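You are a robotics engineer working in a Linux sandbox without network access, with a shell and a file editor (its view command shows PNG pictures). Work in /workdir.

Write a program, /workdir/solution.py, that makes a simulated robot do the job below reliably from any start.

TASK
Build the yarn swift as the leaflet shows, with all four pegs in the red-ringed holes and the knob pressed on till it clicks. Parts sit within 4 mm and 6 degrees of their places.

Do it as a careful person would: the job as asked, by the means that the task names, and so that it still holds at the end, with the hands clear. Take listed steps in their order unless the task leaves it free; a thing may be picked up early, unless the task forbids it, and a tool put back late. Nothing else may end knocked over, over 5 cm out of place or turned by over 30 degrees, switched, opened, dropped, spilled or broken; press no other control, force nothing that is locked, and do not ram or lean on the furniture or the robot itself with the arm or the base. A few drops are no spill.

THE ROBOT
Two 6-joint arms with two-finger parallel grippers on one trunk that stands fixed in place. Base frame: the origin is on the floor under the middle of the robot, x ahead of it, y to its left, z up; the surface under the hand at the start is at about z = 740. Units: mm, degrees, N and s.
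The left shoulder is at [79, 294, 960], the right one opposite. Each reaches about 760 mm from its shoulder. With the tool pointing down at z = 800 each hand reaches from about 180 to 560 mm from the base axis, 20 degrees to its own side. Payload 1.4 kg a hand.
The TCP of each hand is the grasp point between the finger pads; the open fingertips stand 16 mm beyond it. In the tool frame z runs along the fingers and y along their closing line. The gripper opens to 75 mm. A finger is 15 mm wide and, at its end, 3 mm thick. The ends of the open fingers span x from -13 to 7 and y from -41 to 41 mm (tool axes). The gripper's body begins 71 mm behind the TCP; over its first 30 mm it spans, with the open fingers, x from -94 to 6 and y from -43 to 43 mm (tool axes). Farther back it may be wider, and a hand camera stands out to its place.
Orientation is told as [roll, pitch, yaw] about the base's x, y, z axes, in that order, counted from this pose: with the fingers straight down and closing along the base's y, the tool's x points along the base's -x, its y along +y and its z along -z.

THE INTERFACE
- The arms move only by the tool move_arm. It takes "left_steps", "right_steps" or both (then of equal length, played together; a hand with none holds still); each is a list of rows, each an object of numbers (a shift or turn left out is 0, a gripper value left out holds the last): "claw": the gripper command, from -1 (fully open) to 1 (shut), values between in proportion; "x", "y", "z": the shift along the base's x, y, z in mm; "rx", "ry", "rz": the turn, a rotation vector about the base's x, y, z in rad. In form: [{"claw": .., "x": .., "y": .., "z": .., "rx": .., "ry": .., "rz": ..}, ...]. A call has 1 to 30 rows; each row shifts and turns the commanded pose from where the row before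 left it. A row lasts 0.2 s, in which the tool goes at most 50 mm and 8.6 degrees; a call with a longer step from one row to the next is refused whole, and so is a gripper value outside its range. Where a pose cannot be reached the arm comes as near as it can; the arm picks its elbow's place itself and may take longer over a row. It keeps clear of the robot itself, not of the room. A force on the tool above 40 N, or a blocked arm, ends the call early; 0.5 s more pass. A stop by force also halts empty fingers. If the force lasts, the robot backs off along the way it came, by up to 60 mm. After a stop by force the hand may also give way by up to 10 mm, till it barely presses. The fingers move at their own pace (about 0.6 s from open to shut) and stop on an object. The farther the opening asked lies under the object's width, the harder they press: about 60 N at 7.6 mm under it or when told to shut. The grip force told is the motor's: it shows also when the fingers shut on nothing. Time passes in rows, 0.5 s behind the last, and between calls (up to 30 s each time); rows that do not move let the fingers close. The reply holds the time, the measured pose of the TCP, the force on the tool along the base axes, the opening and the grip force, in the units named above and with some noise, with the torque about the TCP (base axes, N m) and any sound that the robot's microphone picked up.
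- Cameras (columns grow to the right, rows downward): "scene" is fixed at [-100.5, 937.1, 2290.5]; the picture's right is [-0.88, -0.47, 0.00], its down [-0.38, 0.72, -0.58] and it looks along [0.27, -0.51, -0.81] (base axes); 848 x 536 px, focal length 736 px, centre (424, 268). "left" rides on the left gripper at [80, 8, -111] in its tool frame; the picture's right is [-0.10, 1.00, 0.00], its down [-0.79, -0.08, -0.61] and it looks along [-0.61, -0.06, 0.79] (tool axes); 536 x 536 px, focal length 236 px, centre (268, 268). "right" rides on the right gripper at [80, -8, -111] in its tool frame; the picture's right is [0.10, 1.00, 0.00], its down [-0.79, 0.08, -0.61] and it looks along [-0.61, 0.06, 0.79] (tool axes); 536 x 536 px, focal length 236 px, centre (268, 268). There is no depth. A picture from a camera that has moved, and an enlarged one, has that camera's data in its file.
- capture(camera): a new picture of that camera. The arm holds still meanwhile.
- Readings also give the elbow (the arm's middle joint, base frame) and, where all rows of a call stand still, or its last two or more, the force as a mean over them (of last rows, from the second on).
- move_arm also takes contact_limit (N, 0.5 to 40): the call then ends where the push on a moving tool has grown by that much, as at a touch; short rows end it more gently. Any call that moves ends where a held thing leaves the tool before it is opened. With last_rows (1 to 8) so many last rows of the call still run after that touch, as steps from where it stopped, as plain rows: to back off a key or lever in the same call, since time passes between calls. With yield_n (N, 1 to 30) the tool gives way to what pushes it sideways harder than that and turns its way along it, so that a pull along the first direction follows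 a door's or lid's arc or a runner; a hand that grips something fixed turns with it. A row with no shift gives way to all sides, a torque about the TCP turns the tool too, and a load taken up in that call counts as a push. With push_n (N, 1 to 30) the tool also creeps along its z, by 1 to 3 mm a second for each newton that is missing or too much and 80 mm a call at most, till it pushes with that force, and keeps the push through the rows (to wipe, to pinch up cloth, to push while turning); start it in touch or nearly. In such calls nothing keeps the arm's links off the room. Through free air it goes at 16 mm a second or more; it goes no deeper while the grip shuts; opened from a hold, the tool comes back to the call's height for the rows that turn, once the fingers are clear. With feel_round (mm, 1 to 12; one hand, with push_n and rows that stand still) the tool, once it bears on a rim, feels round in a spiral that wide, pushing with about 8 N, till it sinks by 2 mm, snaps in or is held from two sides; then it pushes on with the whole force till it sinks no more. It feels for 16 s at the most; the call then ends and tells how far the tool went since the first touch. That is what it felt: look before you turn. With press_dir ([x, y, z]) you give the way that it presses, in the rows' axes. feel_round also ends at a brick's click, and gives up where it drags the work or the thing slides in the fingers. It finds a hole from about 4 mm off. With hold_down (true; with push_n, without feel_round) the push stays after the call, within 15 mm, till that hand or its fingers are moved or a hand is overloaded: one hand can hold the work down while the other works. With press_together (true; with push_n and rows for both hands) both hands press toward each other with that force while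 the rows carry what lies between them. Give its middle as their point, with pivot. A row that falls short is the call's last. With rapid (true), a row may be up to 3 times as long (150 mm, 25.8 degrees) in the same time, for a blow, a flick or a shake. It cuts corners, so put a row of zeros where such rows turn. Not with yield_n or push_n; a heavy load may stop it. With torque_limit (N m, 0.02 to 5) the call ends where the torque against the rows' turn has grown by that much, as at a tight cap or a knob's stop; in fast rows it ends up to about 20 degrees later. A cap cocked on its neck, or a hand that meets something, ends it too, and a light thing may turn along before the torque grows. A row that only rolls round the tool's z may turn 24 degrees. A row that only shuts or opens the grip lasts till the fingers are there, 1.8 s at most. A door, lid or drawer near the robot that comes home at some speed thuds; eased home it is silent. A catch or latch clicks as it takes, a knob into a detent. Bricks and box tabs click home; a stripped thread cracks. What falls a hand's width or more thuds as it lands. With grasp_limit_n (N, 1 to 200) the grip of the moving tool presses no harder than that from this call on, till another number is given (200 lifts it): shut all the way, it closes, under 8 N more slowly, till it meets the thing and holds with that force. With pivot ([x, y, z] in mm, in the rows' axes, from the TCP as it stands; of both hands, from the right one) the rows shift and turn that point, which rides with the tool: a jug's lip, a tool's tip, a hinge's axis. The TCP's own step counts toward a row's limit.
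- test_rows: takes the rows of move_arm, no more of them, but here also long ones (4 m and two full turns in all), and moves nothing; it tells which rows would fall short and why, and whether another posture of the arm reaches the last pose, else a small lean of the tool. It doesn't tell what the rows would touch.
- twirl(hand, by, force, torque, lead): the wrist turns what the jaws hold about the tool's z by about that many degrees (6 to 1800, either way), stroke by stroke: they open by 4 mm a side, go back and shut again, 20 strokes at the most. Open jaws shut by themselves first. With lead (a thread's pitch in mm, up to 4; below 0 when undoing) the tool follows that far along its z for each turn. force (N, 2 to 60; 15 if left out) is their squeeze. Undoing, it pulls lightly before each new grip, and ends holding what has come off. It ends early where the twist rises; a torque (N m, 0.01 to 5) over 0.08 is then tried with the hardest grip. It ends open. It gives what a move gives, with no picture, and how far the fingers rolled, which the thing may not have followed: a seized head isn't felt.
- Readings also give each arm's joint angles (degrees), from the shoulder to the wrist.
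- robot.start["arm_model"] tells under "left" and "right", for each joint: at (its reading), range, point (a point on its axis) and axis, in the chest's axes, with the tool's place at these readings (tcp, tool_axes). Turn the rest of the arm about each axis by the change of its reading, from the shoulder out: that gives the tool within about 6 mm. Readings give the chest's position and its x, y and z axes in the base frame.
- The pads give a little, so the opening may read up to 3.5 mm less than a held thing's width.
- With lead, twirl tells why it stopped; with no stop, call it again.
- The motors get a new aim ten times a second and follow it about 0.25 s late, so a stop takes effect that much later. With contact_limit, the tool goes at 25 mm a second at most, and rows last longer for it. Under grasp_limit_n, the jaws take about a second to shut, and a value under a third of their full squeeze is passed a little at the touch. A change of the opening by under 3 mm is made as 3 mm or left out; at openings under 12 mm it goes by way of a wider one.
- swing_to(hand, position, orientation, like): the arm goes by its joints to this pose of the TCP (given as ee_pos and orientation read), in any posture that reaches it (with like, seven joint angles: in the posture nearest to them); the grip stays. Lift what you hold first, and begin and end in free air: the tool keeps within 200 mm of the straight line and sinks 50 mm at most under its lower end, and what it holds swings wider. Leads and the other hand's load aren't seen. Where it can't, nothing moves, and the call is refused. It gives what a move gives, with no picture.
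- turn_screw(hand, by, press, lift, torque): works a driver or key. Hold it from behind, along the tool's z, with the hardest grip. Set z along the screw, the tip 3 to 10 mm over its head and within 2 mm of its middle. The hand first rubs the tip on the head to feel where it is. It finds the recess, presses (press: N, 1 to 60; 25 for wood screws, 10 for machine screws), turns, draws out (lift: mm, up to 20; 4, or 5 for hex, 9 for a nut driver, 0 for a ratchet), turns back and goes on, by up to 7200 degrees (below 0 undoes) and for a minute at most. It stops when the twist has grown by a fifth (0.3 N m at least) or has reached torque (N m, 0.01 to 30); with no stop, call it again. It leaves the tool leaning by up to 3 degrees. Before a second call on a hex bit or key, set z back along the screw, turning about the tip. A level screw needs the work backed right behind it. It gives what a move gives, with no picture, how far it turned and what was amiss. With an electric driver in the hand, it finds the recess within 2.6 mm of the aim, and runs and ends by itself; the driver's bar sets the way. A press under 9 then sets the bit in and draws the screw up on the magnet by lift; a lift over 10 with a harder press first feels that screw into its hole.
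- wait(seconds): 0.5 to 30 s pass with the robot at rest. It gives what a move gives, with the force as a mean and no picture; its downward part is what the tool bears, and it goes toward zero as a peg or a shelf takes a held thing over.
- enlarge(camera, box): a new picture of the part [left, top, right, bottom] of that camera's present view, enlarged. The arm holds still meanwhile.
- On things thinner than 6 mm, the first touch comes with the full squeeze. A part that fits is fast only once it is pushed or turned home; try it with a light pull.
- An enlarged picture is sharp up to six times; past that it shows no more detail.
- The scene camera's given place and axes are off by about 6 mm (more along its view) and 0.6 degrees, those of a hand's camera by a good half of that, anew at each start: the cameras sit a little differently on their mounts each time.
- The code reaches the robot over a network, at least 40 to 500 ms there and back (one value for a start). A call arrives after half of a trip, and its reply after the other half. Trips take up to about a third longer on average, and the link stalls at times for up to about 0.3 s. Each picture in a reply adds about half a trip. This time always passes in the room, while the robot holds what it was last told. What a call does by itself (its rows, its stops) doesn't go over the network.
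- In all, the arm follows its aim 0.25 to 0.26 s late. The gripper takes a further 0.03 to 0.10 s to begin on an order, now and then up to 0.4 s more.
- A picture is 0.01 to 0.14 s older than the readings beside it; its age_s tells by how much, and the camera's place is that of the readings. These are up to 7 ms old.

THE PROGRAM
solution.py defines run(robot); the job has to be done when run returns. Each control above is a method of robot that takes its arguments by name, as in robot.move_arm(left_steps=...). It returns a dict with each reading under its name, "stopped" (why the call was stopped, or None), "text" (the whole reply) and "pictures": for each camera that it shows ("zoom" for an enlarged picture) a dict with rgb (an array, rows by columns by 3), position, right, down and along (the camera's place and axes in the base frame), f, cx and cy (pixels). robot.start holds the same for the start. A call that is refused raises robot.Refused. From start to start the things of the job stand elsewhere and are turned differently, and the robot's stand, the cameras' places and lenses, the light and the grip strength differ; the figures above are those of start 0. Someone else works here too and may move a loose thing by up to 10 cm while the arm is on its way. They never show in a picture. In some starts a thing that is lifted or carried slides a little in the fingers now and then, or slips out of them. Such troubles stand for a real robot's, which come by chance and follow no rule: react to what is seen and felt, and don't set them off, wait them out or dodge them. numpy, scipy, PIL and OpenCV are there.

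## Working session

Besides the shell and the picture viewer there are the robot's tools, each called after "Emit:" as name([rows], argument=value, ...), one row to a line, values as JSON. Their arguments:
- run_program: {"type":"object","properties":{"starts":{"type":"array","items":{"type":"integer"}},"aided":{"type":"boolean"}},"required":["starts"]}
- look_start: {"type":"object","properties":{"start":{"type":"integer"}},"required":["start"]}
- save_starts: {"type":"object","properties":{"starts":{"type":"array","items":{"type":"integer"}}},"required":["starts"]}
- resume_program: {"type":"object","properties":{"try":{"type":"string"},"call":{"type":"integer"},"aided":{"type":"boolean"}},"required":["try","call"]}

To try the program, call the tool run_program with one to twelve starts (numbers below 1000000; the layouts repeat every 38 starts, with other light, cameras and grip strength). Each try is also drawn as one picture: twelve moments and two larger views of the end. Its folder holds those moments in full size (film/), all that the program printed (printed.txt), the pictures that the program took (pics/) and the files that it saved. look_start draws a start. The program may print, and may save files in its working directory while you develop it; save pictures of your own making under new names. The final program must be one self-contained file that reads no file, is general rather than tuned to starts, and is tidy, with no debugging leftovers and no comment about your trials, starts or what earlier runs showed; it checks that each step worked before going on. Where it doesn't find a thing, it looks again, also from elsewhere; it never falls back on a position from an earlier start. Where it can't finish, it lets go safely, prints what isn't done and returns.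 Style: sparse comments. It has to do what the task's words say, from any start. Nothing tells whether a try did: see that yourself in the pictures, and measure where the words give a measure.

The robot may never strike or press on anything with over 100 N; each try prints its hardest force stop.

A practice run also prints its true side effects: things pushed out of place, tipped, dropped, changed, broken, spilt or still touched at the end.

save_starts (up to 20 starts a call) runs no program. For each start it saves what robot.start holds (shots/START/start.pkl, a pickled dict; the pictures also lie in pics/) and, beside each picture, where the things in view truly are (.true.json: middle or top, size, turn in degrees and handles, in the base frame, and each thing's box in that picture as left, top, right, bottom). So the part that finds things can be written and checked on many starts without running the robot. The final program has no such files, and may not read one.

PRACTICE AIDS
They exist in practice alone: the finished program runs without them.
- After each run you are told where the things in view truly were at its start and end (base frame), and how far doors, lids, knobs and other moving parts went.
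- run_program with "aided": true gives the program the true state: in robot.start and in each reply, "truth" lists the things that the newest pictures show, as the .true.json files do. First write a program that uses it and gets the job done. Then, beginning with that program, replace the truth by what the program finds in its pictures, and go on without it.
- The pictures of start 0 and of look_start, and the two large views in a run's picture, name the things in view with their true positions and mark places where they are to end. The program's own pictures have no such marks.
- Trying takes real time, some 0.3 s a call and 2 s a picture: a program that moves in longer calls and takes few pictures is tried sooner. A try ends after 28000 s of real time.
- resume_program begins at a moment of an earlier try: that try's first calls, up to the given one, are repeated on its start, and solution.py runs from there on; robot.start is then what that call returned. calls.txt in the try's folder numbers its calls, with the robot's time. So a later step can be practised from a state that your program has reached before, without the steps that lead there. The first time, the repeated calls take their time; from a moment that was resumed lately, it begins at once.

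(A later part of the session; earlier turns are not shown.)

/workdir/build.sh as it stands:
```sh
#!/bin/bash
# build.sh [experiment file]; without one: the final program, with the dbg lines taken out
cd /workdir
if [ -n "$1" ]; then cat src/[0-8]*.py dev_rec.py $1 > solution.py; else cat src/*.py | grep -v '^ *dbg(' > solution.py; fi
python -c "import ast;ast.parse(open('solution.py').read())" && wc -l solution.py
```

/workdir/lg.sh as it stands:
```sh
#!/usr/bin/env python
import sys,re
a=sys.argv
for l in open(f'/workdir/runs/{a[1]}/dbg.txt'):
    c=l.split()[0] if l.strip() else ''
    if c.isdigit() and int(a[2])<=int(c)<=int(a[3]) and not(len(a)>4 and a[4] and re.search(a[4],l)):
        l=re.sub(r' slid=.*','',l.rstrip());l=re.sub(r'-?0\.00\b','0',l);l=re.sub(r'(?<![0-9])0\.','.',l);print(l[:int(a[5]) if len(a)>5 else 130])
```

```bash
cd /workdir && ./lg.sh 032_start118 340 372 'trim|hover' 150; sed -n 412p runs/032_start118/dbg.txt | cut -c1-420; ./lg.sh 032_start116 588 604 'trim|hover' 150
```

```text
340 held lower arm v340 sup .76/578 moved=[-.25 -.03 -.29 .06 .81 -.05]
340 stand v340 sup .77/212 moved=[-.09 -.05 -.01 .02 0 .03]
340 DEPTH lower arm rim=19.99 miss=[5.18 -5.23 31.11 -2.28 -2.06 -.07] own=[-7.36 -.06]
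340 rub way=[-.70 .71] count=0
342 held lower arm v342 sup .77/576 moved=[.07 0 -.19 .05 .04 -.01]
342 stand v342 sup .79/197 moved=[.09 -.06 -.01 .02 0 -.01]
342 DEPTH lower arm rim=19.99 miss=[1.78 -2.03 30.28 2.44 2.59 -.08] own=[-2.69 .14]
342 rub way=[-.66 .75] count=1
344 held lower arm v344 sup .77/575 moved=[.08 .01 -.13 .03 .05 -.01]
344 stand v344 sup .79/189 moved=[-.02 .16 0 .03 -.01 .06]
344 DEPTH lower arm rim=19.99 miss=[-5.78 6.09 29.78 3.14 2.38 0] own=[8.40 -.12]
344 rub way=[.69 -.73] count=2
346 held lower arm v346 sup .76/566 moved=[-.12 -.03 -.17 .02 .45 -.01]
346 stand v346 sup .82/227 moved=[-1.37 1.50 -.03 .01 .01 -.13]
346 DEPTH lower arm rim=19.99 miss=[2.80 -4.80 23.36 -3.46 -3.42 -.04] own=[-5.39 1.34]
348 held lower arm v348 sup .76/564 moved=[.07 .01 -.12 0 .06 0]
348 stand v348 sup .82/221 moved=[-.01 -.11 -.02 .01 0 .02]
348 DEPTH lower arm rim=19.99 miss=[1.52 -3.35 20.92 -.39 -.49 -.14] own=[-3.46 1.24]
350 held lower arm v350 sup .77/553 moved=[-.33 -.02 -.37 .08 1.02 -.05]
350 stand v350 sup .81/223 moved=[-.01 -.03 -.01 .02 0 .01]
350 DEPTH lower arm rim=19.99 miss=[2.75 -4.74 20.69 -.08 .01 -.17] own=[-5.32 1.33]
350 rub way=[-.50 .86] count=3
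352 held lower arm v352 sup .76/538 moved=[.08 -.02 -.29 .02 .17 .01]
352 stand v352 sup .82/216 moved=[-.59 1.45 -.02 .01 0 .03]
352 DEPTH lower arm rim=19.99 miss=[-1.06 3.28 8.52 4.87 2.75 .34] own=[3.09 -1.53]
354 held lower arm v354 sup .75/527 moved=[.24 .01 -.19 .04 .01 -.04]
354 stand v354 sup .83/239 moved=[-.11 .10 -.02 .02 0 .01]
354 DEPTH lower arm rim=19.99 miss=[-.24 1.49 .18 .41 -.49 .23] own=[1.23 -.86]
356 !! text=left hand out of reach, approached as far as the arm can: row 1 (row 1: the arm can't take that pose from this posture; short by .0 mm and
356 TROUBLE e=the left arm stopped short: out of reach
360 rest bias=[.03 .50 .46 .50 .09 .04] stick=[.24 1.97 .97 1.05 .69 .64]
362 rest bias=[0 -.03 -.08 -.05 -.02 -.13] stick=[.20 1.49 1.12 .55 .64 .64]
366 survey v366 located=True
368 survey v368 located=True
370 survey v370 located=True
372 survey v372 located=True
356 !! text=left hand out of reach, approached as far as the arm can: row 1 (row 1: the arm can't take that pose from this posture; short by 0.0 mm and 3.0 degrees) | left joints allow a turn about the tool's z o
590 arms lower arm v590 sup .80/494 moved=[-.02 -.05 .03 -.20 .08 .02] z=62.05 tilt=.13
590 built peg 3 v590 sup .79/245 miss=[.67 .95 -.55 .54 -.31 0]
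590 take peg 4 hand=right cost=0 roll=0
593 rest bias=[.01 -.07 .03 -.05 0 .01] stick=[.20 1.24 .75 .65 .57 .61]
594 loose peg 4 v594 sup .24/227 moved=[13.80 4.16 .01 -.40 2.00 0]
594 TROUBLE e=the peg 4 is not where it was
596 rest bias=[-.02 .10 -.32 .05 -.03 .03] stick=[.44 1.14 .87 .79 .55 .65]
600 rest bias=[0 -.03 .01 -.02 0 .01] stick=[.20 1.24 .75 .65 .57 .61]
603 survey v603 located=True
```

```bash
cd /workdir && cat src/60_plan.py
```

```text
# Planning

STEPS = ('lower foot', 'upper foot', 'spindle', 'riser', 'ring', 'lower arm', 'upper arm') + PEGS + ('knob',)
FEET, ARMS, STANDING = STEPS[:2], STEPS[5:7], PEGS + ('spindle',)
# height and turn in the finished swift
SEATS = {'lower foot': (0, 0), 'upper foot': (0, 90), 'spindle': (4, 0), 'riser': (24, 0), 'ring': (54, 0),
         'lower arm': (62, 45), 'upper arm': (62, 135), 'knob': (82, 0)}
PEG_SEAT = 5.
FOOT_DIPS = np.array([2.5, 3.8]) * DEG
PLATFORM = (-100, -420, 795), (160, 420, 855)  # the robot's own, in its base frame
LEAFLET = pose(rot([0, 29 * DEG, 0]), (205, 0, TABLE_Z))
FINGER_BALLS = np.array([(2, 1, 13, 3), (-4, 1, 12, 3), (2, 2, 5, 4), (-9, 2, 5, 4), (1, 3, -7, 5), (-11, 3, -7, 5),
                         (-22, 3, -8, 5), (-1, 6, -24, 8), (-17, 6, -24, 8), (-34, 6, -26, 8), (-5, 9, -43, 11),
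                         (-28, 8, -43, 11), (-50, 6, -45, 10), (-6, 12, -62, 13), (-34, 12, -62, 13),
                         (-60, 10, -64, 13), (-83, 8, -68, 13)], float)
HAND_BALLS = np.array([(x, y, -88, 21) for x in (-8, -44, -78) for y in (-30, 0, 30)] +
                      [(-44, 0, -130, 36), (-44, 0, -175, 40), (-44, 0, -225, 62),
                       (88, 0, -121, 24), (40, 0, -125, 12)], float)
SIGHT_BALLS = np.linspace((70, 0, -96, 3), (18, 0, -22, 10), 6)


def hand_balls(opening):
    fingers = on_both_fingers(FINGER_BALLS[:, :3], opening).reshape(-1, 3)
    return np.r_[np.c_[fingers, np.tile(FINGER_BALLS[:, 3], 2)], HAND_BALLS]


def part_balls(name, M=np.eye(4)):
    length, width, height = SHAPES[name].size
    if not SHAPES[name].round:
        r = height / 2
        balls = [(x, y, r, r) for x in np.linspace(r - length / 2 - 2, length / 2 - r + 2, int(length / 16))
                 for y in (r - width / 2, width / 2 - r)]
    elif height > width:
        balls = [(0, 0, z, width / 2) for z in np.linspace(width / 2, height - width / 2, 8)]
    else:
        r = min(height / 2, 8)
        balls = [(*(e[:2] * (width / 2 - r)), z, r) for e in circle(8) for z in {r, height - r}]
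    balls = np.array(balls)
    return np.c_[apply(M, balls[:, :3]), balls[:, 3]]


def top_of(name, M):
    return part_balls(name, M)[:, 2:].sum(1).max()


def prism(M, low, high, radius=0.):
    """An obstacle: a box, grown sideways by radius."""
    return M @ flat(*np.add(low, high) / 2), np.subtract(high, low) / 2, radius


def part_prism(name, M):
    length, width, height = SHAPES[name].size
    if SHAPES[name].round:
        return prism(M, (0, 0, 0), (0, 0, height), width / 2)
    return prism(M, (-length / 2, -width / 2, 0), (length / 2, width / 2, height))


def clearance(poses, balls, prisms):
    X = apply(poses, balls[:, :3]).astype('f4')
    best = np.full(X.shape[:-2], 60.)
    reach = norm(balls[:, :3], axis=1).max() + balls[:, 3].max() + 60
    for M, half, radius in prisms:
        origin = np.maximum(np.abs((poses[..., :3, 3] - M[:3, 3]) @ M[:3, :3]) - half, 0)
        near = norm(origin, axis=-1) < reach + radius
        if near.any():
            d = np.abs((X[near] - M[:3, 3].astype('f4')) @ M[:3, :3].astype('f4')) - half.astype('f4')
            out = np.maximum(d, 0)
            side = np.hypot(out[..., 0], out[..., 1]) - radius
            distance = np.hypot(np.maximum(side, 0), out[..., 2]) + np.minimum(np.maximum(side, d[..., 2]), 0)
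            best[near] = np.minimum(best[near], (distance - balls[:, 3]).min(-1))
    return best


def lifted_clearance(poses, lifts, balls, prisms, bonus=0.):
    return np.min([clearance(shifted(poses, UP * h), balls, prisms) + h * bonus for h in lifts], 0)


def berth(arm, poses, opening):
    """By how much the robot's own readings have the fingers clear its platform on their way down to the poses."""
    read, fingers = arm.chain.fk(arm.joints(poses)), hand_balls(opening)[:-len(HAND_BALLS)]
    return lifted_clearance(read, (0, 35, 70), fingers, [prism(np.eye(4), *PLATFORM)])


def spins(name):
    """The turns that leave the part looking the same."""
    return pose(rz(np.arange(0, 360, 15 if SHAPES[name].round else 180)))


def grip_width(name):
    return 14. if name in PEGS else SHAPES[name].size[1]


def grips(name):
    """Tool poses in the part's frame, and what each costs."""
    found = []
    for lean in (0, 12, 24, 36, -12):
        T = tool_pose((0, 0, 0), 0, lean)
        if name in STANDING:
            found.append((shifted(T, UP * 65 - apply(T, (-2, 0, 5))), 0, lean))
            continue
        tip = {'ring': 1.5, 'riser': 2.5}.get(name, 3.5)
        T = shifted(T, -apply(T, (-1, 0, 10)))
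        T = shifted(T, UP * (tip - apply(T, FINGER[:2])[:, 2].min()))
        for x in (0,) if SHAPES[name].round else (34, 48, 65, 85, -48, -65, -85):
            found.append((shifted(T, (x, 0, 0)), max(abs(x) - 34, 0) / 40 + 1.5 * (x < 0), lean))
    return np.array([f[0] for f in found]), np.array([f[1] + (f[2] / 25) ** 2 + (f[2] < 0) * .5 for f in found])


def fallen_grips(name):
    """The same for a rod that lies. Leaning far towards its lower end, the hand can stand it up."""
    found, M = [], on_its_side(np.eye(4), 0, SHAPES[name].size[0])
    for (yaw, lean), x in itertools.product(((180, 45), (180, 36), (180, 18), (180, 0), (0, 18), (0, 0)), (60, 42, 24)):
        T = tool_pose((0, 0, 0), yaw, lean)
        found.append((inv(M) @ shifted(T, (x, 0, .5) - apply(T, FINGER[0])), (lean / 25) ** 2 + (60 - x) / 15))
    return [np.array(column) for column in zip(*found)]


def rolled(name, angle):
    """A bar tipped on one long edge, as the fingers tip it when they close on it aslant."""
    return pivoted(np.eye(4), [angle * DEG, 0, 0], np.array([0, -np.sign(angle) * grip_width(name) / 2, 0]))


def askew(direction, M):
    """0 for a direction along or across a part at M, 1 for a diagonal one."""
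    return np.abs(np.sin(2 * (np.arctan2(direction[..., 1], direction[..., 0]) - yaw_of(M) * DEG)))


class Plan:
    """pick: the tool's pose for taking the part; roll: by how much the part tips then."""

    def __init__(self, cost, arm=None, pick=None, roll=0):
        self.cost, self.arm, self.pick, self.roll = cost, arm, pick, roll


class Planner:
    """Knows where things are and chooses grips, places and routes among them."""

    def __init__(self, rig):
        self.rig, self.arms, self.things, self.done = rig, list(rig.arms.values()), {}, []

    def fixed(self):
        base = inv(self.rig.cal.board())
        shoulders = [prism(base @ flat(*arm.chain.point[0, :2]), (0, 0, 850), (0, 0, 1020), 60) for arm in self.arms]
        return [prism(base, *PLATFORM), prism(LEAFLET, (0, -330, 0), (200, 330, 310))] + shoulders

    def holder(self, name):
        return next((arm for arm in self.arms if arm.holds == name), None)

    def other(self, arm):
        return self.arms[arm is self.arms[0]]

    def free_arms(self):
        return [arm for arm in self.arms if not arm.holds]

    def prisms(self, things, *without):
        return self.fixed() + [part_prism(n, M) for n, M in things.items() if n not in without]

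    def pose_costs(self, arm, name, grip, M, things, placing, margin=3.):
        """The tool's poses, and what it costs, to hold the part at M by each grip, for each of its like turns."""
        poses, opening = M @ spins(name)[:, None] @ grip, grip_width(name) + (10 if placing else 14)
        notched = placing and name == 'upper foot'
        dip = np.cross(UP, unit((M[:3, 3] - arm.shoulder()) * [1, 1, 0])) * FOOT_DIPS[1] * notched
        reached = pivoted(poses, dip, M[:3, 3])
        q, spare, _ = arm.leeway(reached)
        _, left, slack = arm.leeway(shifted(reached, UP * (35 if placing else 22)))
        spare = np.minimum(spare, np.minimum(left + 2, slack + 3))
        tips = apply(poses, on_both_fingers(FINGER[:2], opening).reshape(-1, 3))
        lowest = (tips[..., 2] - ground(tips)).min(-1)
        body = (apply(poses, HAND_BALLS[:, :3])[..., 2] - HAND_BALLS[:, 3]).min(-1)
        ok = (spare > margin) & (lowest > margin - 4.5) & (body > 12)
        costs = np.full(ok.shape, np.inf)
        if not ok.any():
            return poses, costs
        T, q, prisms = poses[ok], q[ok], self.prisms(things, name)
        room = lifted_clearance(T, (0, 15, 40, 80), hand_balls(opening), prisms, 1 / 15)
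        cost = (short_of(12, room) / 5) ** 2 + (short_of(19, berth(arm, T, opening)) / 3) ** 2
        cost += (short_of(14, spare[ok]) / 7) ** 2 + (q[:, 5] / 1.6) ** 2 / 2 + 2 * short_of(1, lowest[ok])
        looked_at = apply(T, [(-80., 0, 100)])[:, 0, :2]
        cost += short_of(50, BOARD_HALF - np.abs(looked_at)).sum(1) / 80
        for S in arm.shunned:
            cost += 4 * np.exp(-((gap(T, S) / [40, 40, 200, .2, .2, .2]) ** 2).sum(1))
        if placing:
            cost += (short_of(46, (q[:, 2] - arm.chain.straight) / DEG) / 6) ** 2
        else:
            cost += np.clip(-lifted_clearance(T, (0, 20), SIGHT_BALLS, prisms), 0, 12)
        if notched:
            cost += 7 * askew(apply(T, arm.chain.wrist[None])[:, 0] - arm.shoulder(), M)
        costs[ok] = np.where(room > margin - 1, cost, np.inf)
        return poses, costs

    def held_costs(self, arm, target, things):
        return self.pose_costs(arm, arm.holds, inv(arm.grip)[None], target, things, True, -2)[1][:, 0]

    def bearing(self, name, things):
        """The parts of the swift that this one is stuck on or in."""
        return [n for n in self.done if things[name][2, 3] > 3 and
                clearance(things[name][None], part_balls(name), [part_prism(n, things[n])])[0] < 0]

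    def plan(self, name, target=None, things=None, margin=3.):
        """The best way to take the part so that it can be put at target, or None."""
        things = self.things if things is None else things
        arm = self.holder(name)
        if arm and things[name] is self.things[name]:
            cost = 0 if target is None else self.held_costs(arm, target, things).min()
            return Plan(cost, arm) if np.isfinite(cost) else None
        grip, own = fallen_grips(name) if fallen(things[name]) else grips(name)
        above = np.array([shifted(things[name], UP * h) for h in (25, 50, 75)])
        over = [part_prism(n, things[n]) for n in things if n not in [name, 'block'] + self.bearing(name, things)]
        if clearance(above, part_balls(name), over).min() < 3:
            return None
        best, onward = None, {}
        for roll in (0,) if SHAPES[name].round else (0, 9, -9, 17, -17):
            extra = abs(roll) / 3
            for arm in self.arms if best is None or best.cost > extra + 5 else ():
                poses, pick = self.pose_costs(arm, name, grip, things[name] @ rolled(name, roll), things, False, margin)
                cost = own + pick.min(0) + extra
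                if target is not None and np.isfinite(cost).any():
                    if arm not in onward:
                        onward[arm] = self.pose_costs(arm, name, grip, target, things, True, margin)[1].min(0)
                    cost += onward[arm]
                k = cost.argmin()
                if cost[k] < (best.cost if best else np.inf):
                    best = Plan(cost[k], arm, poses[pick[:, k].argmin(), k], roll)
        return best

    def relay(self, peg, target, holes, things):
        """The index of the hole in which one hand can best leave the peg for the other to take it on, or None."""
        legs = [(self.plan(peg, M, things), self.plan(peg, target, dict(things, **{peg: M}))) for M in holes]
        return min(((a.cost + b.cost, k) for k, (a, b) in enumerate(legs) if a and b), default=(0, None))[1]

    def layout(self, site):
        """Every part's pose in the finished swift; the pegs go from the far holes to the near ones."""
        seats = {name: site @ flat(0, 0, z, turn) for name, (z, turn) in SEATS.items()}
        holes = [seats[arm] @ flat(s * RED_HOLE, 0, PEG_SEAT) for arm in ARMS for s in (1, -1)]
        holes.sort(key=lambda M: -norm(M[:2, 3] - self.things['block'][:2, 3] + [400, 0]))
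        return dict(seats, **dict(zip(PEGS, holes)))

    def in_the_way(self, site, things):
        """The loose parts that lie where the swift goes, or that it would shut in."""
        seats, found = self.layout(site), []
        loose = [n for n in STEPS[1:] if n not in self.done and not self.holder(n)]
        for name in (n for n in loose if things[n][2, 3] < 11 and (n not in STANDING or fallen(things[n]))):
            earlier = {n: seats[n] for n in STEPS[:STEPS.index(name)]}
            feet = [part_prism(n, seats[n]) for n in FEET if n in earlier]
            if clearance(things[name][None], part_balls(name), feet)[0] < 9:
                found.append(name)
            elif not self.plan(name, seats[name], dict(things, **earlier)) and self.plan(name, None, things):
                found.append(name)
        return found

    def site_cost(self, site):
        seats, things = self.layout(site), dict(self.things)
        moved = self.in_the_way(site, things)
        cost = sum(8. if name in ARMS else 4. for name in moved)
        for name in moved:
            del things[name]
        for name in STEPS:
            if name in things and not (name == 'lower foot' and site is things[name]):
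                plan = self.plan(name, seats[name], things)
                if plan:
                    cost += plan.cost + 3 * (name == 'lower foot')
                elif name == PEGS[0]:
                    cost += 60 if self.relay(name, seats[name], [seats[n] for n in PEGS[1:]], things) is None else 12
                else:
                    cost += 60
            things[name] = seats[name]
        return cost

    def rough_site_costs(self, sites):
        where = (self.rig.cal.board() @ sites)[:, :2, 3]
        left, right = [norm(where - arm.chain.point[0, :2], axis=1) for arm in self.arms]
        cost = short_of(left, 460) / 12 + short_of(right, 430) / 12 + short_of(400, where[:, 0]) / 15
        cost += short_of(np.abs(sites[:, 0, 3]), 70) / 8 + 4 * askew(sites[:, :3, 3] - self.arms[0].shoulder(), sites)
        feet = np.r_[part_balls(FEET[0]), part_balls(FEET[1], flat(0, 0, 0, 90))]
        arms = np.concatenate([part_balls(n, flat(0, 0, *SEATS[n])) for n in ARMS])
        for name, M in self.things.items():
            if name not in STANDING + FEET[:1]:
                room = clearance(sites, part_balls(FEET[0]) if name == FEET[1] else feet, [part_prism(name, M)])
                cost += (room < 10) * (100 if name == 'block' else 8 if name in ARMS else 4)
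                cost += np.clip(25 - room, 0, 15) / 15
        room = clearance(sites, arms, self.fixed() + [part_prism(n, self.things[n]) for n in PEGS])
        return cost + short_of(45, room) / 10 + 100 * (room < 12)

    def choose_site(self):
        """A place for the lower foot that both hands reach and few parts have to make way for, and the moves to it."""
        base, here = inv(self.rig.cal.board()), self.things['lower foot']
        sites = [here] + [flat(*apply(base, (x, y, BOARD_TOP))[:2], 0, turn) for x in range(370, 461, 15)
                          for y in range(-120, 101, 20) for turn in range(0, 180, 5)]
        poses = np.array(sites)
        cost = self.rough_site_costs(poses) + 2 * (np.arange(len(sites)) > 0)
        tried, costs = [], []
        for k in np.argsort(cost):
            if all(norm(gap(poses[k], poses[j]) * [1, 1, 0, 0, 0, 100]) > 30 for j in tried):
                tried.append(k)
                costs.append(self.site_cost(sites[k]) + cost[k] / 2)
                while len(tried) >= 20 and min(costs) < 25 + len(tried):
                    best = np.argmin(costs)
                    try:
                        return sites[tried[best]], self.clearing(sites[tried[best]])
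                    except Failed:
                        costs[best] = np.inf
            if len(tried) > 90:
                break
        raise Failed('no room for the swift')

    def clearing(self, site):
        """The moves that free the site and bring the lower foot there."""
        things, moves = dict(self.things), []
        for name in self.in_the_way(site, things):
            things[name] = self.free_spot(name, things, site)
            moves.append((name, things[name]))
        if not self.done and site is not things[FEET[0]]:
            if not self.plan(FEET[0], site, things):
                raise Failed('no hand can move the lower foot')
            moves.append((FEET[0], site))
        return moves

    def free_spot(self, name, things, site=None):
        """A place on the board for the part; with a site, one from which it can go on the swift when its turn comes."""
        seats, here, size = {} if site is None else self.layout(site), things[name], SHAPES[name].size
        later = dict(things, **{n: seats[n] for n in STEPS[:STEPS.index(name)] if seats})
        turns = [0] if SHAPES[name].round else yaw_of(here) + np.arange(-90, 90, 15)
        spots = np.array([flat(x, y, 0, turn) for x in range(-150, 151, 20) for y in range(-440, 441, 20)
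                          for turn in (range(0, 360, 30) if fallen(here) else turns)])
        if fallen(here):
            spots = on_its_side(spots, size[2], size[0])
        room = np.minimum(*[clearance(spots, part_balls(name), self.prisms(t, name)) for t in (things, later)])
        arm = self.holder(name)
        if arm:
            _, spare, slack = arm.leeway(spots[:, None] @ spins(name) @ inv(arm.grip))
            room *= (np.minimum(spare, slack) > 6).any(1)
        cost = norm(gap(spots, here) * [1, 1, 0, 0, 0, 150], axis=1) / 100 + short_of(40, room) / 6
        cost += short_of(np.abs(spots[:, 0, 3]), 110) / 20
        if seats:
            cost += short_of(330, norm(spots[:, :2, 3] - site[:2, 3], axis=1)) / 40
        tried, best = [], (np.inf, None)
        for k in (k for k in np.argsort(cost) if room[k] > 14):
            if all(norm(gap(spots[k], spots[j]) * [1, 1, 0, 0, 0, 150]) > 35 for j in tried):
                tried.append(k)
                onward = self.plan(name, seats[name], dict(later, **{name: spots[k]})) if seats else Plan(0)
                there = onward and self.plan(name, spots[k], things)
                if there and cost[k] + onward.cost + there.cost < best[0]:
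                    best = cost[k] + onward.cost + there.cost, spots[k]
            if len(tried) >= (12 if best[1] is not None else 100):
                break
        if best[1] is None:
            raise Failed(f'no free place for the {name}')
        return best[1]

    def swung(self, turn):
        """Where things would be with the swift's arms swung by turn."""
        change = pivoted(np.eye(4), UP * turn * DEG, self.things['spindle'][:3, 3])
        return dict(self.things, **{n: change @ self.things[n] for n in self.done if n in ARMS + PEGS})

    def uncovering(self, name):
        """By how much to swing the swift's arms so that a hand can take the part and fit it."""
        costs = {}
        for turn in (0, 20, -20, 35, -35, 48, -48):
            things = self.swung(turn)
            plan = self.plan(name, levelled(things[ARMS[0]], SEATS[name][0]) @ flat(0, 0, 0, 90), things)
            costs[turn] = plan.cost + 8 * (turn != 0) + abs(turn) / 15 if plan else np.inf
            if costs[turn] < 9:
                break
        return min(costs, key=costs.get)

    def plan_swing(self, turn):
        """The arm, the swift's arm and the grip on it for swinging the arms by turn."""
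        best = (np.inf, None)
        holds = np.array([tool_pose((x, 0, 16 + abs(lean) / 12), 0, lean) for lean in (0, 12, 24, -12)
                          for x in (-205, -110, -85, 85, 110, 205)])
        for arm in self.free_arms():
            for name in (n for n in ARMS if n in self.done):
                cost = sum(self.pose_costs(arm, name, holds, things[name], things, False)[1]
                           for things in (self.things, self.swung(turn))) + 200 / np.abs(holds[:, 0, 3])
                i, k = np.unravel_index(cost.argmin(), cost.shape)
                if cost[i, k] < best[0]:
                    best = cost[i, k], (arm, name, spins(name)[i] @ holds[k])
        if best[1] is None:
            raise Failed('no hand can swing the arms')
        return best[1]

    def route(self, arm, goal, opening=None):
        """Joint paths up, over and down to the tool pose goal that keep clear of everything."""
        start, goal = arm.tool(), arm.tool(arm.eased(goal[None], 2)[0])
        balls = hand_balls(max(arm.opening, opening or 0))
        if arm.holds:
            balls = np.r_[balls, part_balls(arm.holds, arm.grip)]
        other_hand = prism(self.other(arm).tool(), (-100, -60, -290), (110, 60, 16))
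        prisms = self.prisms(self.things, arm.holds) + [other_hand, prism(flat(0, 0), (-900, -900, -50), (900, 900, 0))]
        low = [(apply(T, balls[:, :3])[:, 2] - balls[:, 3]).min() for T in (start, goal)]
        random, best = self.rig.random, (np.inf, None)
        for detours in (0, 6, 40):
            for level in (0, 35, 55, 85, 115, 145, 175, 205):
                up, down = [arm.line(T, shifted(T, UP * max(level - z, 0)), 8) for T, z in zip((start, goal), low)]
                rooms = [clearance(arm.tool(qs), balls, prisms) for qs in (up, down)]
                if any(room[1:].min() < min(1, room[0] - 1) for room in rooms):
                    continue
                for _ in range(max(detours, 1)):
                    a, b = up[-1], down[-1]
                    via = a + (b - a) * .5
                    if detours:
                        middle = arm.tool(a + (b - a) * random.uniform())
                        via = arm.eased(nudged(middle, random.normal(size=6) * [60, 60, 30, 0, 0, .4])[None], 8)[0]
                    over = np.concatenate([np.linspace(p, q, int(np.abs(q - p).max() / (2.5 * DEG)) + 2)
                                           for p, q in ((a, via), (via, b))])
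                    tools = arm.tool(over)
                    room = clearance(tools, balls, prisms).min()
                    cost = norm(np.diff(tools[:, :3, 3], axis=0), axis=1).sum() + 12 * (len(up) + len(down)) + level / 4
                    cost += 40 * max(24 - room, 0)
                    if room > 7 and cost < best[0]:
                        best = cost, (up, over, down[::-1]), room
            if best[1] is not None and best[2] > 16:
                break
        if best[1] is None:
            raise Blocked(f'no clear way for the {arm.hand} arm')
        return best[1]
```

```bash
cd /workdir && ./build.sh ex8.py && cat ex8.py | head -40
```

```text
2397 solution.py


def run(robot):
    robot = Recorder(robot)
    job = robot.job = Builder(robot)
    try:
        if job.build():
            print('The swift is built.')
        else:
            job.give_up()
    except Exception:
        print(traceback.format_exc()[-900:])
    finally:
        print('calls', len(robot.log), 'time', robot.log[-1][2].get('time'), 'cpu %.0f' % time.process_time())
        robot.save()
```

Emit:
run_program(starts=[119,120,121,122,123,124,125,126,127,128,129,130])

```text
start 119: the program ran to its end; ended at 796 s after 424 calls; force stops 0; side effects: none; picture: runs/033_start119/film.png
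truly, at the start (base frame, mm): lower swift foot middle [471.0, -70.0, 758.0], turned -90.0 degrees; upper swift foot middle [551.0, 364.0, 758.0], turned 86.0 degrees; swift spindle middle [451.0, -380.0, 795.0], turned -90.0 degrees; swift riser middle [542.0, 1.0, 761.0], turned -174.0 degrees; bearing ring middle [527.0, 202.0, 750.0], turned -36.0 degrees; lower swift arm middle [301.0, 168.0, 755.0], turned -90.0 degrees; upper swift arm middle [358.0, -215.0, 755.0], turned 87.0 degrees; swift peg middle [451.0, -280.0, 805.0], turned -90.0 degrees; swift peg middle [451.0, -330.0, 805.0], turned -90.0 degrees; swift peg middle [451.0, -430.0, 805.0], turned -90.0 degrees; swift peg middle [451.0, -480.0, 805.0], turned -90.0 degrees; swift knob middle [358.0, 304.0, 757.0], turned 76.0 degrees; peg block middle [451.0, -380.0, 756.0], turned -90.0 degrees
truly, at the end (base frame, mm): lower swift foot middle [403.0, -80.0, 758.0], turned -75.0 degrees; upper swift foot middle [402.0, -80.0, 758.0], turned 15.0 degrees; swift riser middle [403.0, -80.0, 785.0], turned -149.0 degrees; lower swift arm middle [403.0, -80.0, 817.0], turned 151.0 degrees; upper swift arm middle [403.0, -81.0, 817.0], turned 61.0 degrees; swift peg middle [479.0, 54.0, 865.0], turned -29.0 degrees; swift peg middle [539.0, -156.0, 865.0], turned -30.0 degrees; swift peg middle [268.0, -6.0, 865.0], turned -44.0 degrees; swift peg middle [328.0, -216.0, 865.0], turned -60.0 degrees; swift knob middle [403.0, -80.0, 840.0], turned 32.0 degrees; peg block middle [451.0, -381.0, 756.0], turned -90.0 degrees
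The swift is built.
calls 425 time 795.7 cpu 129

start 120: the program ran to its end; ended at 805 s after 504 calls; force stops 0; side effects: none; picture: runs/033_start120/film.png
truly, at the start (base frame, mm): lower swift foot middle [537.0, 183.0, 758.0], turned 110.0 degrees; upper swift foot middle [362.0, 549.0, 758.0], turned 89.0 degrees; swift spindle middle [455.0, -164.0, 795.0], turned -90.0 degrees; swift riser middle [547.0, 507.0, 761.0], turned 79.0 degrees; bearing ring middle [501.0, 383.0, 750.0], turned 46.0 degrees; lower swift arm middle [300.0, 383.0, 755.0], turned -90.0 degrees; upper swift arm middle [317.0, -192.0, 755.0], turned -102.0 degrees; swift peg middle [454.0, -64.0, 805.0], turned -90.0 degrees; swift peg middle [454.0, -114.0, 805.0], turned -90.0 degrees; swift peg middle [455.0, -214.0, 805.0], turned -90.0 degrees; swift peg middle [456.0, -264.0, 805.0], turned -90.0 degrees; swift knob middle [358.0, 103.0, 757.0], turned 17.0 degrees; blue project board middle [432.0, 146.0, 743.0], turned -90.0 degrees; peg block middle [455.0, -164.0, 756.0], turned -90.0 degrees; swift leaflet middle [759.0, 134.0, 873.0], turned -83.0 degrees
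truly, at the end (base frame, mm): lower swift foot middle [397.0, 105.0, 758.0], turned 105.0 degrees; upper swift foot middle [397.0, 104.0, 758.0], turned 15.0 degrees; swift riser middle [397.0, 104.0, 785.0], turned -44.0 degrees; lower swift arm middle [397.0, 105.0, 817.0], turned 150.0 degrees; upper swift arm middle [397.0, 105.0, 817.0], turned -120.0 degrees; swift peg middle [474.0, 239.0, 865.0], turned -105.0 degrees; swift peg middle [531.0, 29.0, 865.0], turned -119.0 degrees; swift peg middle [262.0, 182.0, 865.0], turned -29.0 degrees; swift peg middle [319.0, -29.0, 865.0], turned -44.0 degrees; swift knob middle [397.0, 105.0, 840.0], turned 17.0 degrees
The swift is built.
calls 505 time 804.6 cpu 100

start 121: the program ran to its end; ended at 806 s after 429 calls; force stops 0; side effects: none; picture: runs/033_start121/film.png
truly, at the start (base frame, mm): lower swift foot middle [322.0, -169.0, 758.0], turned -100.0 degrees; upper swift foot middle [443.0, 253.0, 758.0], turned -96.0 degrees; swift spindle middle [501.0, -330.0, 795.0], turned -90.0 degrees; swift riser middle [584.0, 369.0, 761.0], turned 116.0 degrees; bearing ring middle [548.0, 116.0, 750.0], turned 149.0 degrees; lower swift arm middle [351.0, 218.0, 755.0], turned -90.0 degrees; upper swift arm middle [421.0, -177.0, 755.0], turned -86.0 degrees; swift peg middle [501.0, -230.0, 805.0], turned -90.0 degrees; swift peg middle [501.0, -280.0, 805.0], turned -90.0 degrees; swift peg middle [501.0, -380.0, 805.0], turned -90.0 degrees; swift peg middle [501.0, -430.0, 805.0], turned -90.0 degrees; swift knob middle [410.0, 77.0, 757.0], turned 0.0 degrees; blue project board middle [481.0, -20.0, 743.0], turned -90.0 degrees; peg block middle [501.0, -330.0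, 756.0], turned -90.0 degrees
truly, at the end (base frame, mm): lower swift foot middle [382.0, -80.0, 758.0], turned 155.0 degrees; upper swift foot middle [383.0, -81.0, 758.0], turned 65.0 degrees; swift riser middle [383.0, -81.0, 785.0], turned 123.0 degrees; lower swift arm middle [383.0, -82.0, 817.0], turned -160.0 degrees; upper swift arm middle [383.0, -82.0, 817.0], turned -71.0 degrees; swift peg middle [529.0, -30.0, 865.0], turned -26.0 degrees; swift peg middle [332.0, 64.0, 865.0], turned -41.0 degrees; swift peg middle [434.0, -228.0, 864.0], turned -100.0 degrees; swift peg middle [237.0, -133.0, 865.0], turned -85.0 degrees; swift knob middle [383.0, -81.0, 840.0], turned -10.0 degrees; peg block middle [501.0, -330.0, 756.0], turned -90.0 degrees
The swift is built.
calls 430 time 805.7 cpu 116

start 122: the program ran to its end; ended at 710 s after 449 calls; force stops 0; side effects: none; picture: runs/033_start122/film.png
truly, at the start (base frame, mm): lower swift foot middle [521.0, 174.0, 758.0], turned -91.0 degrees; upper swift foot middle [498.0, 425.0, 758.0], turned -165.0 degrees; swift spindle middle [451.0, -180.0, 795.0], turned -90.0 degrees; swift riser middle [520.0, 533.0, 761.0], turned -37.0 degrees; bearing ring middle [413.0, 199.0, 750.0], turned -172.0 degrees; lower swift arm middle [301.0, 368.0, 755.0], turned -90.0 degrees; upper swift arm middle [344.0, -177.0, 755.0], turned 102.0 degrees; swift peg middle [451.0, -80.0, 805.0], turned -90.0 degrees; swift peg middle [451.0, -130.0, 805.0], turned -90.0 degrees; swift peg middle [451.0, -230.0, 805.0], turned -90.0 degrees; swift peg middle [451.0, -280.0, 805.0], turned -90.0 degrees; swift knob middle [440.0, 582.0, 757.0], turned -44.0 degrees; blue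 project board middle [431.0, 130.0, 743.0], turned -90.0 degrees; peg block middle [451.0, -180.0, 756.0], turned -90.0 degrees; swift leaflet middle [741.0, 232.0, 873.0], turned -89.0 degrees
truly, at the end (base frame, mm): lower swift foot middle [367.0, 84.0, 758.0], turned -86.0 degrees; upper swift foot middle [367.0, 84.0, 758.0], turned -176.0 degrees; swift riser middle [367.0, 84.0, 785.0], turned -108.0 degrees; lower swift arm middle [368.0, 85.0, 817.0], turned 138.0 degrees; upper swift arm middle [368.0, 85.0, 817.0], turned 49.0 degrees; swift peg middle [471.0, 201.0, 864.0], turned -117.0 degrees; swift peg middle [484.0, -18.0, 865.0], turned -71.0 degrees; swift peg middle [252.0, 188.0, 865.0], turned -27.0 degrees; swift peg middle [266.0, -31.0, 865.0], turned -42.0 degrees; swift knob middle [368.0, 85.0, 840.0], turned -85.0 degrees; peg block middle [451.0, -179.0, 756.0], turned -91.0 degrees
The swift is built.
calls 450 time 710.4 cpu 98

start 123: the program ran to its end; ended at 940 s after 575 calls; force stops 0; side effects: none; picture: runs/033_start123/film.png
truly, at the start (base frame, mm): lower swift foot middle [508.0, 175.0, 758.0], turned -165.0 degrees; upper swift foot middle [595.0, 414.0, 758.0], turned -33.0 degrees; swift spindle middle [498.0, -221.0, 795.0], turned -90.0 degrees; swift riser middle [482.0, 540.0, 761.0], turned -17.0 degrees; bearing ring middle [421.0, 85.0, 750.0], turned 135.0 degrees; lower swift arm middle [347.0, 327.0, 755.0], turned -90.0 degrees; upper swift arm middle [610.0, -110.0, 755.0], turned -85.0 degrees; swift peg middle [498.0, -121.0, 805.0], turned -90.0 degrees; swift peg middle [498.0, -171.0, 805.0], turned -90.0 degrees; swift peg middle [498.0, -271.0, 805.0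], turned -90.0 degrees; swift peg middle [498.0, -321.0, 805.0], turned -90.0 degrees; swift knob middle [455.0, 287.0, 757.0], turned -40.0 degrees; blue project board middle [478.0, 89.0, 743.0], turned -90.0 degrees; peg block middle [498.0, -221.0, 756.0], turned -90.0 degrees
truly, at the end (base frame, mm): lower swift foot middle [381.0, -18.0, 758.0], turned 160.0 degrees; upper swift foot middle [381.0, -18.0, 758.0], turned -110.0 degrees; swift riser middle [380.0, -18.0, 785.0], turned -34.0 degrees; lower swift arm middle [380.0, -19.0, 817.0], turned -153.0 degrees; upper swift arm middle [380.0, -19.0, 817.0], turned 118.0 degrees; swift peg middle [518.0, 52.0, 865.0], turned -33.0 degrees; swift peg middle [308.0, 118.0, 865.0], turned -63.0 degrees; swift peg middle [452.0, -157.0, 865.0], turned -62.0 degrees; swift peg middle [242.0, -90.0, 865.0], turned -78.0 degrees; swift knob middle [380.0, -18.0, 840.0], turned -59.0 degrees; peg block middle [498.0, -222.0, 756.0], turned -90.0 degrees
Trouble: the ring is not where it was
The swift is built.
calls 576 time 940.4 cpu 139

start 124: the program ran to its end; ended at 772 s after 429 calls; force stops 0; side effects: none; picture: runs/033_start124/film.png
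truly, at the start (base frame, mm): lower swift foot middle [339.0, 12.0, 758.0], turned 80.0 degrees; upper swift foot middle [326.0, 290.0, 758.0], turned -90.0 degrees; swift spindle middle [401.0, -330.0, 795.0], turned -90.0 degrees; swift riser middle [497.0, 402.0, 761.0], turned 57.0 degrees; bearing ring middle [535.0, 46.0, 750.0], turned 129.0 degrees; lower swift arm middle [251.0, 218.0, 755.0], turned -90.0 degrees; upper swift arm middle [251.0, -258.0, 755.0], turned -90.0 degrees; swift peg middle [401.0, -230.0, 805.0], turned -90.0 degrees; swift peg middle [401.0, -280.0, 805.0], turned -90.0 degrees; swift peg middle [401.0, -380.0, 805.0], turned -90.0 degrees; swift peg middle [401.0, -430.0, 805.0], turned -90.0 degrees; swift knob middle [478.0, 215.0, 757.0], turned -108.0 degrees; blue project board middle [381.0, -20.0, 743.0], turned -90.0 degrees; peg block middle [401.0, -330.0, 756.0], turned -90.0 degrees; swift leaflet middle [712.0, -4.0, 873.0], turned -92.0 degrees
truly, at the end (base frame, mm): lower swift foot middle [402.0, -38.0, 758.0], turned 110.0 degrees; upper swift foot middle [402.0, -38.0, 758.0], turned -160.0 degrees; swift riser middle [402.0, -38.0, 785.0], turned 91.0 degrees; lower swift arm middle [401.0, -39.0, 817.0], turned -24.0 degrees; upper swift arm middle [401.0, -39.0, 817.0], turned -114.0 degrees; swift peg middle [465.0, 102.0, 865.0], turned -10.0 degrees; swift peg middle [542.0, -102.0, 865.0], turned -39.0 degrees; swift peg middle [259.0, 24.0, 865.0], turned -39.0 degrees; swift peg middle [337.0, -181.0, 864.0], turned -55.0 degrees; swift knob middle [401.0, -38.0, 840.0], turned 167.0 degrees; peg block middle [402.0, -330.0, 756.0], turned -91.0 degrees
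The swift is built.
calls 430 time 772.1 cpu 109

start 125: the program ran to its end; ended at 784 s after 458 calls; force stops 0; side effects: none; picture: runs/033_start125/film.png
truly, at the start (base frame, mm): lower swift foot middle [352.0, 103.0, 758.0], turned -74.0 degrees; upper swift foot middle [361.0, 378.0, 758.0], turned -83.0 degrees; swift spindle middle [401.0, -330.0, 795.0], turned -90.0 degrees; swift riser middle [473.0, 342.0, 761.0], turned 131.0 degrees; bearing ring middle [448.0, 458.0, 750.0], turned 94.0 degrees; lower swift arm middle [251.0, 218.0, 755.0], turned -90.0 degrees; upper swift arm middle [282.0, -363.0, 755.0], turned 101.0 degrees; swift peg middle [401.0, -230.0, 805.0], turned -90.0 degrees; swift peg middle [401.0, -280.0, 805.0], turned -90.0 degrees; swift peg middle [401.0, -380.0, 805.0], turned -90.0 degrees; swift peg middle [401.0, -430.0, 805.0], turned -90.0 degrees; swift knob middle [476.0, 63.0, 757.0], turned 168.0 degrees; blue project board middle [381.0, -20.0, 743.0], turned -90.0 degrees; peg block middle [401.0, -330.0, 756.0], turned -90.0 degrees; swift leaflet middle [733.0, -24.0, 873.0], turned -92.0 degrees
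truly, at the end (base frame, mm): lower swift foot middle [385.0, -17.0, 758.0], turned -75.0 degrees; upper swift foot middle [385.0, -17.0, 758.0], turned -165.0 degrees; swift riser middle [385.0, -18.0, 785.0], turned 146.0 degrees; lower swift arm middle [385.0, -19.0, 817.0], turned -31.0 degrees; upper swift arm middle [385.0, -19.0, 817.0], turned -121.0 degrees; swift peg middle [464.0, 114.0, 865.0], turned -16.0 degrees; swift peg middle [518.0, -98.0, 865.0], turned -16.0 degrees; swift peg middle [252.0, 61.0, 865.0], turned -106.0 degrees; swift peg middle [305.0, -152.0, 864.0], turned -46.0 degrees; swift knob middle [385.0, -18.0, 840.0], turned -117.0 degrees; peg block middle [401.0, -330.0, 756.0], turned -90.0 degrees
Trouble: the ring is not where it was
The swift is built.
calls 459 time 783.7 cpu 122

start 126: the program ran to its end; ended at 759 s after 393 calls; force stops 0; side effects: none; picture: runs/033_start126/film.png
truly, at the start (base frame, mm): lower swift foot middle [477.0, 8.0, 758.0], turned 8.0 degrees; upper swift foot middle [376.0, 340.0, 758.0], turned -90.0 degrees; swift spindle middle [451.0, -280.0, 795.0], turned -90.0 degrees; swift riser middle [503.0, 308.0, 761.0], turned -40.0 degrees; bearing ring middle [536.0, 150.0, 750.0], turned 77.0 degrees; lower swift arm middle [255.0, 334.0, 755.0], turned 87.0 degrees; upper swift arm middle [325.0, -272.0, 755.0], turned -103.0 degrees; swift peg middle [451.0, -180.0, 805.0], turned -90.0 degrees; swift peg middle [451.0, -230.0, 805.0], turned -90.0 degrees; swift peg middle [451.0, -330.0, 805.0], turned -90.0 degrees; swift peg middle [451.0, -380.0, 805.0], turned -90.0 degrees; swift knob middle [485.0, 486.0, 757.0], turned -110.0 degrees;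 peg block middle [451.0, -280.0, 756.0], turned -90.0 degrees; blue project board middle [431.0, 30.0, 743.0], turned -90.0 degrees
truly, at the end (base frame, mm): lower swift foot middle [401.0, 4.0, 758.0], turned -70.0 degrees; upper swift foot middle [401.0, 3.0, 758.0], turned -160.0 degrees; swift riser middle [401.0, 4.0, 785.0], turned -126.0 degrees; lower swift arm middle [401.0, 4.0, 817.0], turned -25.0 degrees; upper swift arm middle [402.0, 4.0, 817.0], turned -114.0 degrees; swift peg middle [465.0, 146.0, 865.0], turned -85.0 degrees; swift peg middle [542.0, -60.0, 865.0], turned -39.0 degrees; swift peg middle [261.0, 69.0, 865.0], turned -10.0 degrees; swift peg middle [338.0, -137.0, 865.0], turned -39.0 degrees; swift knob middle [401.0, 4.0, 840.0], turned -120.0 degrees; peg block middle [450.0, -280.0, 756.0], turned -91.0 degrees
The swift is built.
calls 394 time 758.6 cpu 96

start 127: the program ran to its end; ended at 719 s after 432 calls; force stops 0; side effects: none; picture: runs/033_start127/film.png
truly, at the start (base frame, mm): lower swift foot middle [572.0, -182.0, 758.0], turned -95.0 degrees; upper swift foot middle [470.0, 511.0, 757.0], turned 120.0 degrees; swift spindle middle [452.0, -272.0, 795.0], turned -90.0 degrees; swift riser middle [564.0, 307.0, 761.0], turned -75.0 degrees; bearing ring middle [365.0, 67.0, 750.0], turned 85.0 degrees; lower swift arm middle [300.0, 276.0, 755.0], turned -90.0 degrees; upper swift arm middle [302.0, -200.0, 755.0], turned -90.0 degrees; swift peg middle [452.0, -172.0, 805.0], turned -90.0 degrees; swift peg middle [452.0, -222.0, 805.0], turned -90.0 degrees; swift peg middle [452.0, -322.0, 805.0], turned -90.0 degrees; swift peg middle [452.0, -372.0, 805.0],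 turned -90.0 degrees; swift knob middle [582.0, 384.0, 757.0], turned -106.0 degrees; blue project board middle [431.0, 38.0, 743.0], turned -90.0 degrees; peg block middle [452.0, -272.0, 756.0], turned -90.0 degrees
truly, at the end (base frame, mm): lower swift foot middle [442.0, 40.0, 758.0], turned -120.0 degrees; upper swift foot middle [442.0, 40.0, 758.0], turned 150.0 degrees; swift riser middle [442.0, 40.0, 785.0], turned 165.0 degrees; lower swift arm middle [442.0, 40.0, 817.0], turned -74.0 degrees; upper swift arm middle [442.0, 40.0, 817.0], turned 15.0 degrees; swift peg middle [592.0, 80.0, 865.0], turned -90.0 degrees; swift peg middle [400.0, 189.0, 865.0], turned -45.0 degrees; swift peg middle [484.0, -110.0, 865.0], turned -44.0 degrees; swift peg middle [293.0, 0.0, 865.0], turned -31.0 degrees; swift knob middle [442.0, 40.0, 840.0], turned -122.0 degrees; peg block middle [452.0, -272.0, 756.0], turned -91.0 degrees
Trouble: the knob is not where it was
The swift is built.
calls 433 time 719.2 cpu 119

start 128: the program ran to its end; ended at 970 s after 477 calls; force stops 0; side effects: none; picture: runs/033_start128/film.png
truly, at the start (base frame, mm): lower swift foot middle [580.0, 49.0, 758.0], turned 77.0 degrees; upper swift foot middle [426.0, 340.0, 758.0], turned -90.0 degrees; swift spindle middle [501.0, -280.0, 795.0], turned -90.0 degrees; swift riser middle [507.0, 283.0, 761.0], turned -64.0 degrees; bearing ring middle [633.0, 272.0, 750.0], turned 77.0 degrees; lower swift arm middle [351.0, 268.0, 755.0], turned -90.0 degrees; upper swift arm middle [338.0, -259.0, 755.0], turned 85.0 degrees; swift peg middle [501.0, -180.0, 805.0], turned -90.0 degrees; swift peg middle [501.0, -230.0, 805.0], turned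 -90.0 degrees; swift peg middle [501.0, -330.0, 805.0], turned -90.0 degrees; swift peg middle [501.0, -380.0, 805.0], turned -90.0 degrees; swift knob middle [475.0, -6.0, 757.0], turned 103.0 degrees; blue project board middle [481.0, 30.0, 743.0], turned -90.0 degrees; peg block middle [501.0, -280.0, 756.0], turned -90.0 degrees
truly, at the end (base frame, mm): lower swift foot middle [398.0, -40.0, 758.0], turned -30.0 degrees; upper swift foot middle [398.0, -40.0, 758.0], turned -120.0 degrees; swift riser middle [398.0, -40.0, 785.0], turned -105.0 degrees; lower swift arm middle [398.0, -41.0, 817.0], turned 15.0 degrees; upper swift arm middle [398.0, -41.0, 817.0], turned 105.0 degrees; swift peg middle [548.0, -2.0, 865.0], turned -30.0 degrees; swift peg middle [358.0, 109.0, 865.0], turned -45.0 degrees; swift peg middle [437.0, -191.0, 864.0], turned -136.0 degrees; swift peg middle [248.0, -80.0, 865.0], turned -74.0 degrees; swift knob middle [398.0, -41.0, 840.0], turned 73.0 degrees; peg block middle [500.0, -280.0, 756.0], turned -90.0 degrees
Trouble: no clear way for the right arm
The swift is built.
calls 478 time 970.1 cpu 155

start 129: the program ran to its end; ended at 739 s after 414 calls; force stops 0; side effects: none; picture: runs/033_start129/film.png
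truly, at the start (base frame, mm): lower swift foot middle [470.0, -4.0, 758.0], turned -76.0 degrees; upper swift foot middle [326.0, 240.0, 758.0], turned -90.0 degrees; swift spindle middle [401.0, -380.0, 795.0], turned -90.0 degrees; swift riser middle [517.0, 318.0, 761.0], turned 116.0 degrees; bearing ring middle [389.0, 247.0, 750.0], turned -144.0 degrees; lower swift arm middle [251.0, 168.0, 755.0], turned -90.0 degrees; upper swift arm middle [250.0, -424.0, 755.0], turned -78.0 degrees; swift peg middle [401.0, -280.0, 805.0], turned -90.0 degrees; swift peg middle [401.0, -330.0, 805.0], turned -90.0 degrees; swift peg middle [401.0, -430.0, 805.0], turned -90.0 degrees; swift peg middle [401.0, -480.0, 805.0], turned -90.0 degrees; swift knob middle [307.0, 37.0, 757.0], turned -169.0 degrees; peg block middle [401.0, -380.0, 756.0], turned -90.0 degrees; blue project board middle [381.0, -70.0, 743.0], turned -90.0 degrees; swift leaflet middle [682.0, 31.0, 873.0], turned -91.0 degrees
truly, at the end (base frame, mm): lower swift foot middle [398.0, -82.0, 758.0], turned 20.0 degrees; upper swift foot middle [398.0, -81.0, 758.0], turned -70.0 degrees; swift riser middle [398.0, -81.0, 785.0], turned -178.0 degrees; lower swift arm middle [399.0, -80.0, 817.0], turned -114.0 degrees; upper swift arm middle [398.0, -80.0, 817.0], turned -23.0 degrees; swift peg middle [460.0, 62.0, 865.0], turned -9.0 degrees; swift peg middle [540.0, -142.0, 865.0], turned -24.0 degrees; swift peg middle [256.0, -19.0, 865.0], turned -54.0 degrees; swift peg middle [336.0, -222.0, 865.0], turned -54.0 degrees; swift knob middle [398.0, -81.0, 840.0], turned 150.0 degrees; peg block middle [401.0, -380.0, 756.0], turned -91.0 degrees
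The swift is built.
calls 415 time 738.7 cpu 102

start 130: the program ran to its end; ended at 1114 s after 526 calls; force stops 0; side effects: none; picture: runs/033_start130/film.png
truly, at the start (base frame, mm): lower swift foot middle [518.0, 175.0, 758.0], turned -173.0 degrees; upper swift foot middle [624.0, 400.0, 758.0], turned -92.0 degrees; swift spindle middle [500.0, -214.0, 795.0], turned -90.0 degrees; swift riser middle [473.0, 269.0, 761.0], turned 166.0 degrees; bearing ring middle [409.0, 247.0, 750.0], turned 92.0 degrees; lower swift arm middle [352.0, 334.0, 755.0], turned -90.0 degrees; upper swift arm middle [371.0, -125.0, 755.0], turned 90.0 degrees; swift peg middle [500.0, -114.0, 805.0], turned -90.0 degrees; swift peg middle [500.0, -164.0, 805.0], turned -90.0 degrees; swift peg middle [499.0, -264.0, 805.0], turned -90.0 degrees; swift peg middle [499.0, -314.0, 805.0], turned -90.0 degrees; swift knob middle [464.0, 88.0, 757.0], turned 156.0 degrees; blue project board middle [481.0, 96.0, 743.0], turned -90.0 degrees; peg block middle [500.0, -214.0, 756.0], turned -90.0 degrees
truly, at the end (base frame, mm): lower swift foot middle [414.0, 21.0, 758.0], turned 145.0 degrees; upper swift foot middle [414.0, 21.0, 758.0], turned 55.0 degrees; swift riser middle [414.0, 21.0, 785.0], turned 115.0 degrees; lower swift arm middle [415.0, 21.0, 817.0], turned -169.0 degrees; upper swift arm middle [415.0, 21.0, 817.0], turned 100.0 degrees; swift peg middle [567.0, 51.0, 865.0], turned -94.0 degrees; swift peg middle [387.0, 173.0, 865.0], turned 41.0 degrees; swift peg middle [444.0, -131.0, 865.0], turned -49.0 degrees; swift peg middle [263.0, -9.0, 865.0], turned -79.0 degrees; swift knob middle [415.0, 21.0, 840.0],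 turned 122.0 degrees; peg block middle [500.0, -215.0, 756.0], turned -90.0 degrees
Trouble: the left arm stopped short: stopped in row 5 (left hand): the held thing left the tool; the commanded pose is now the measured one
The swift is built.
calls 527 time 1113.8 cpu 147
```

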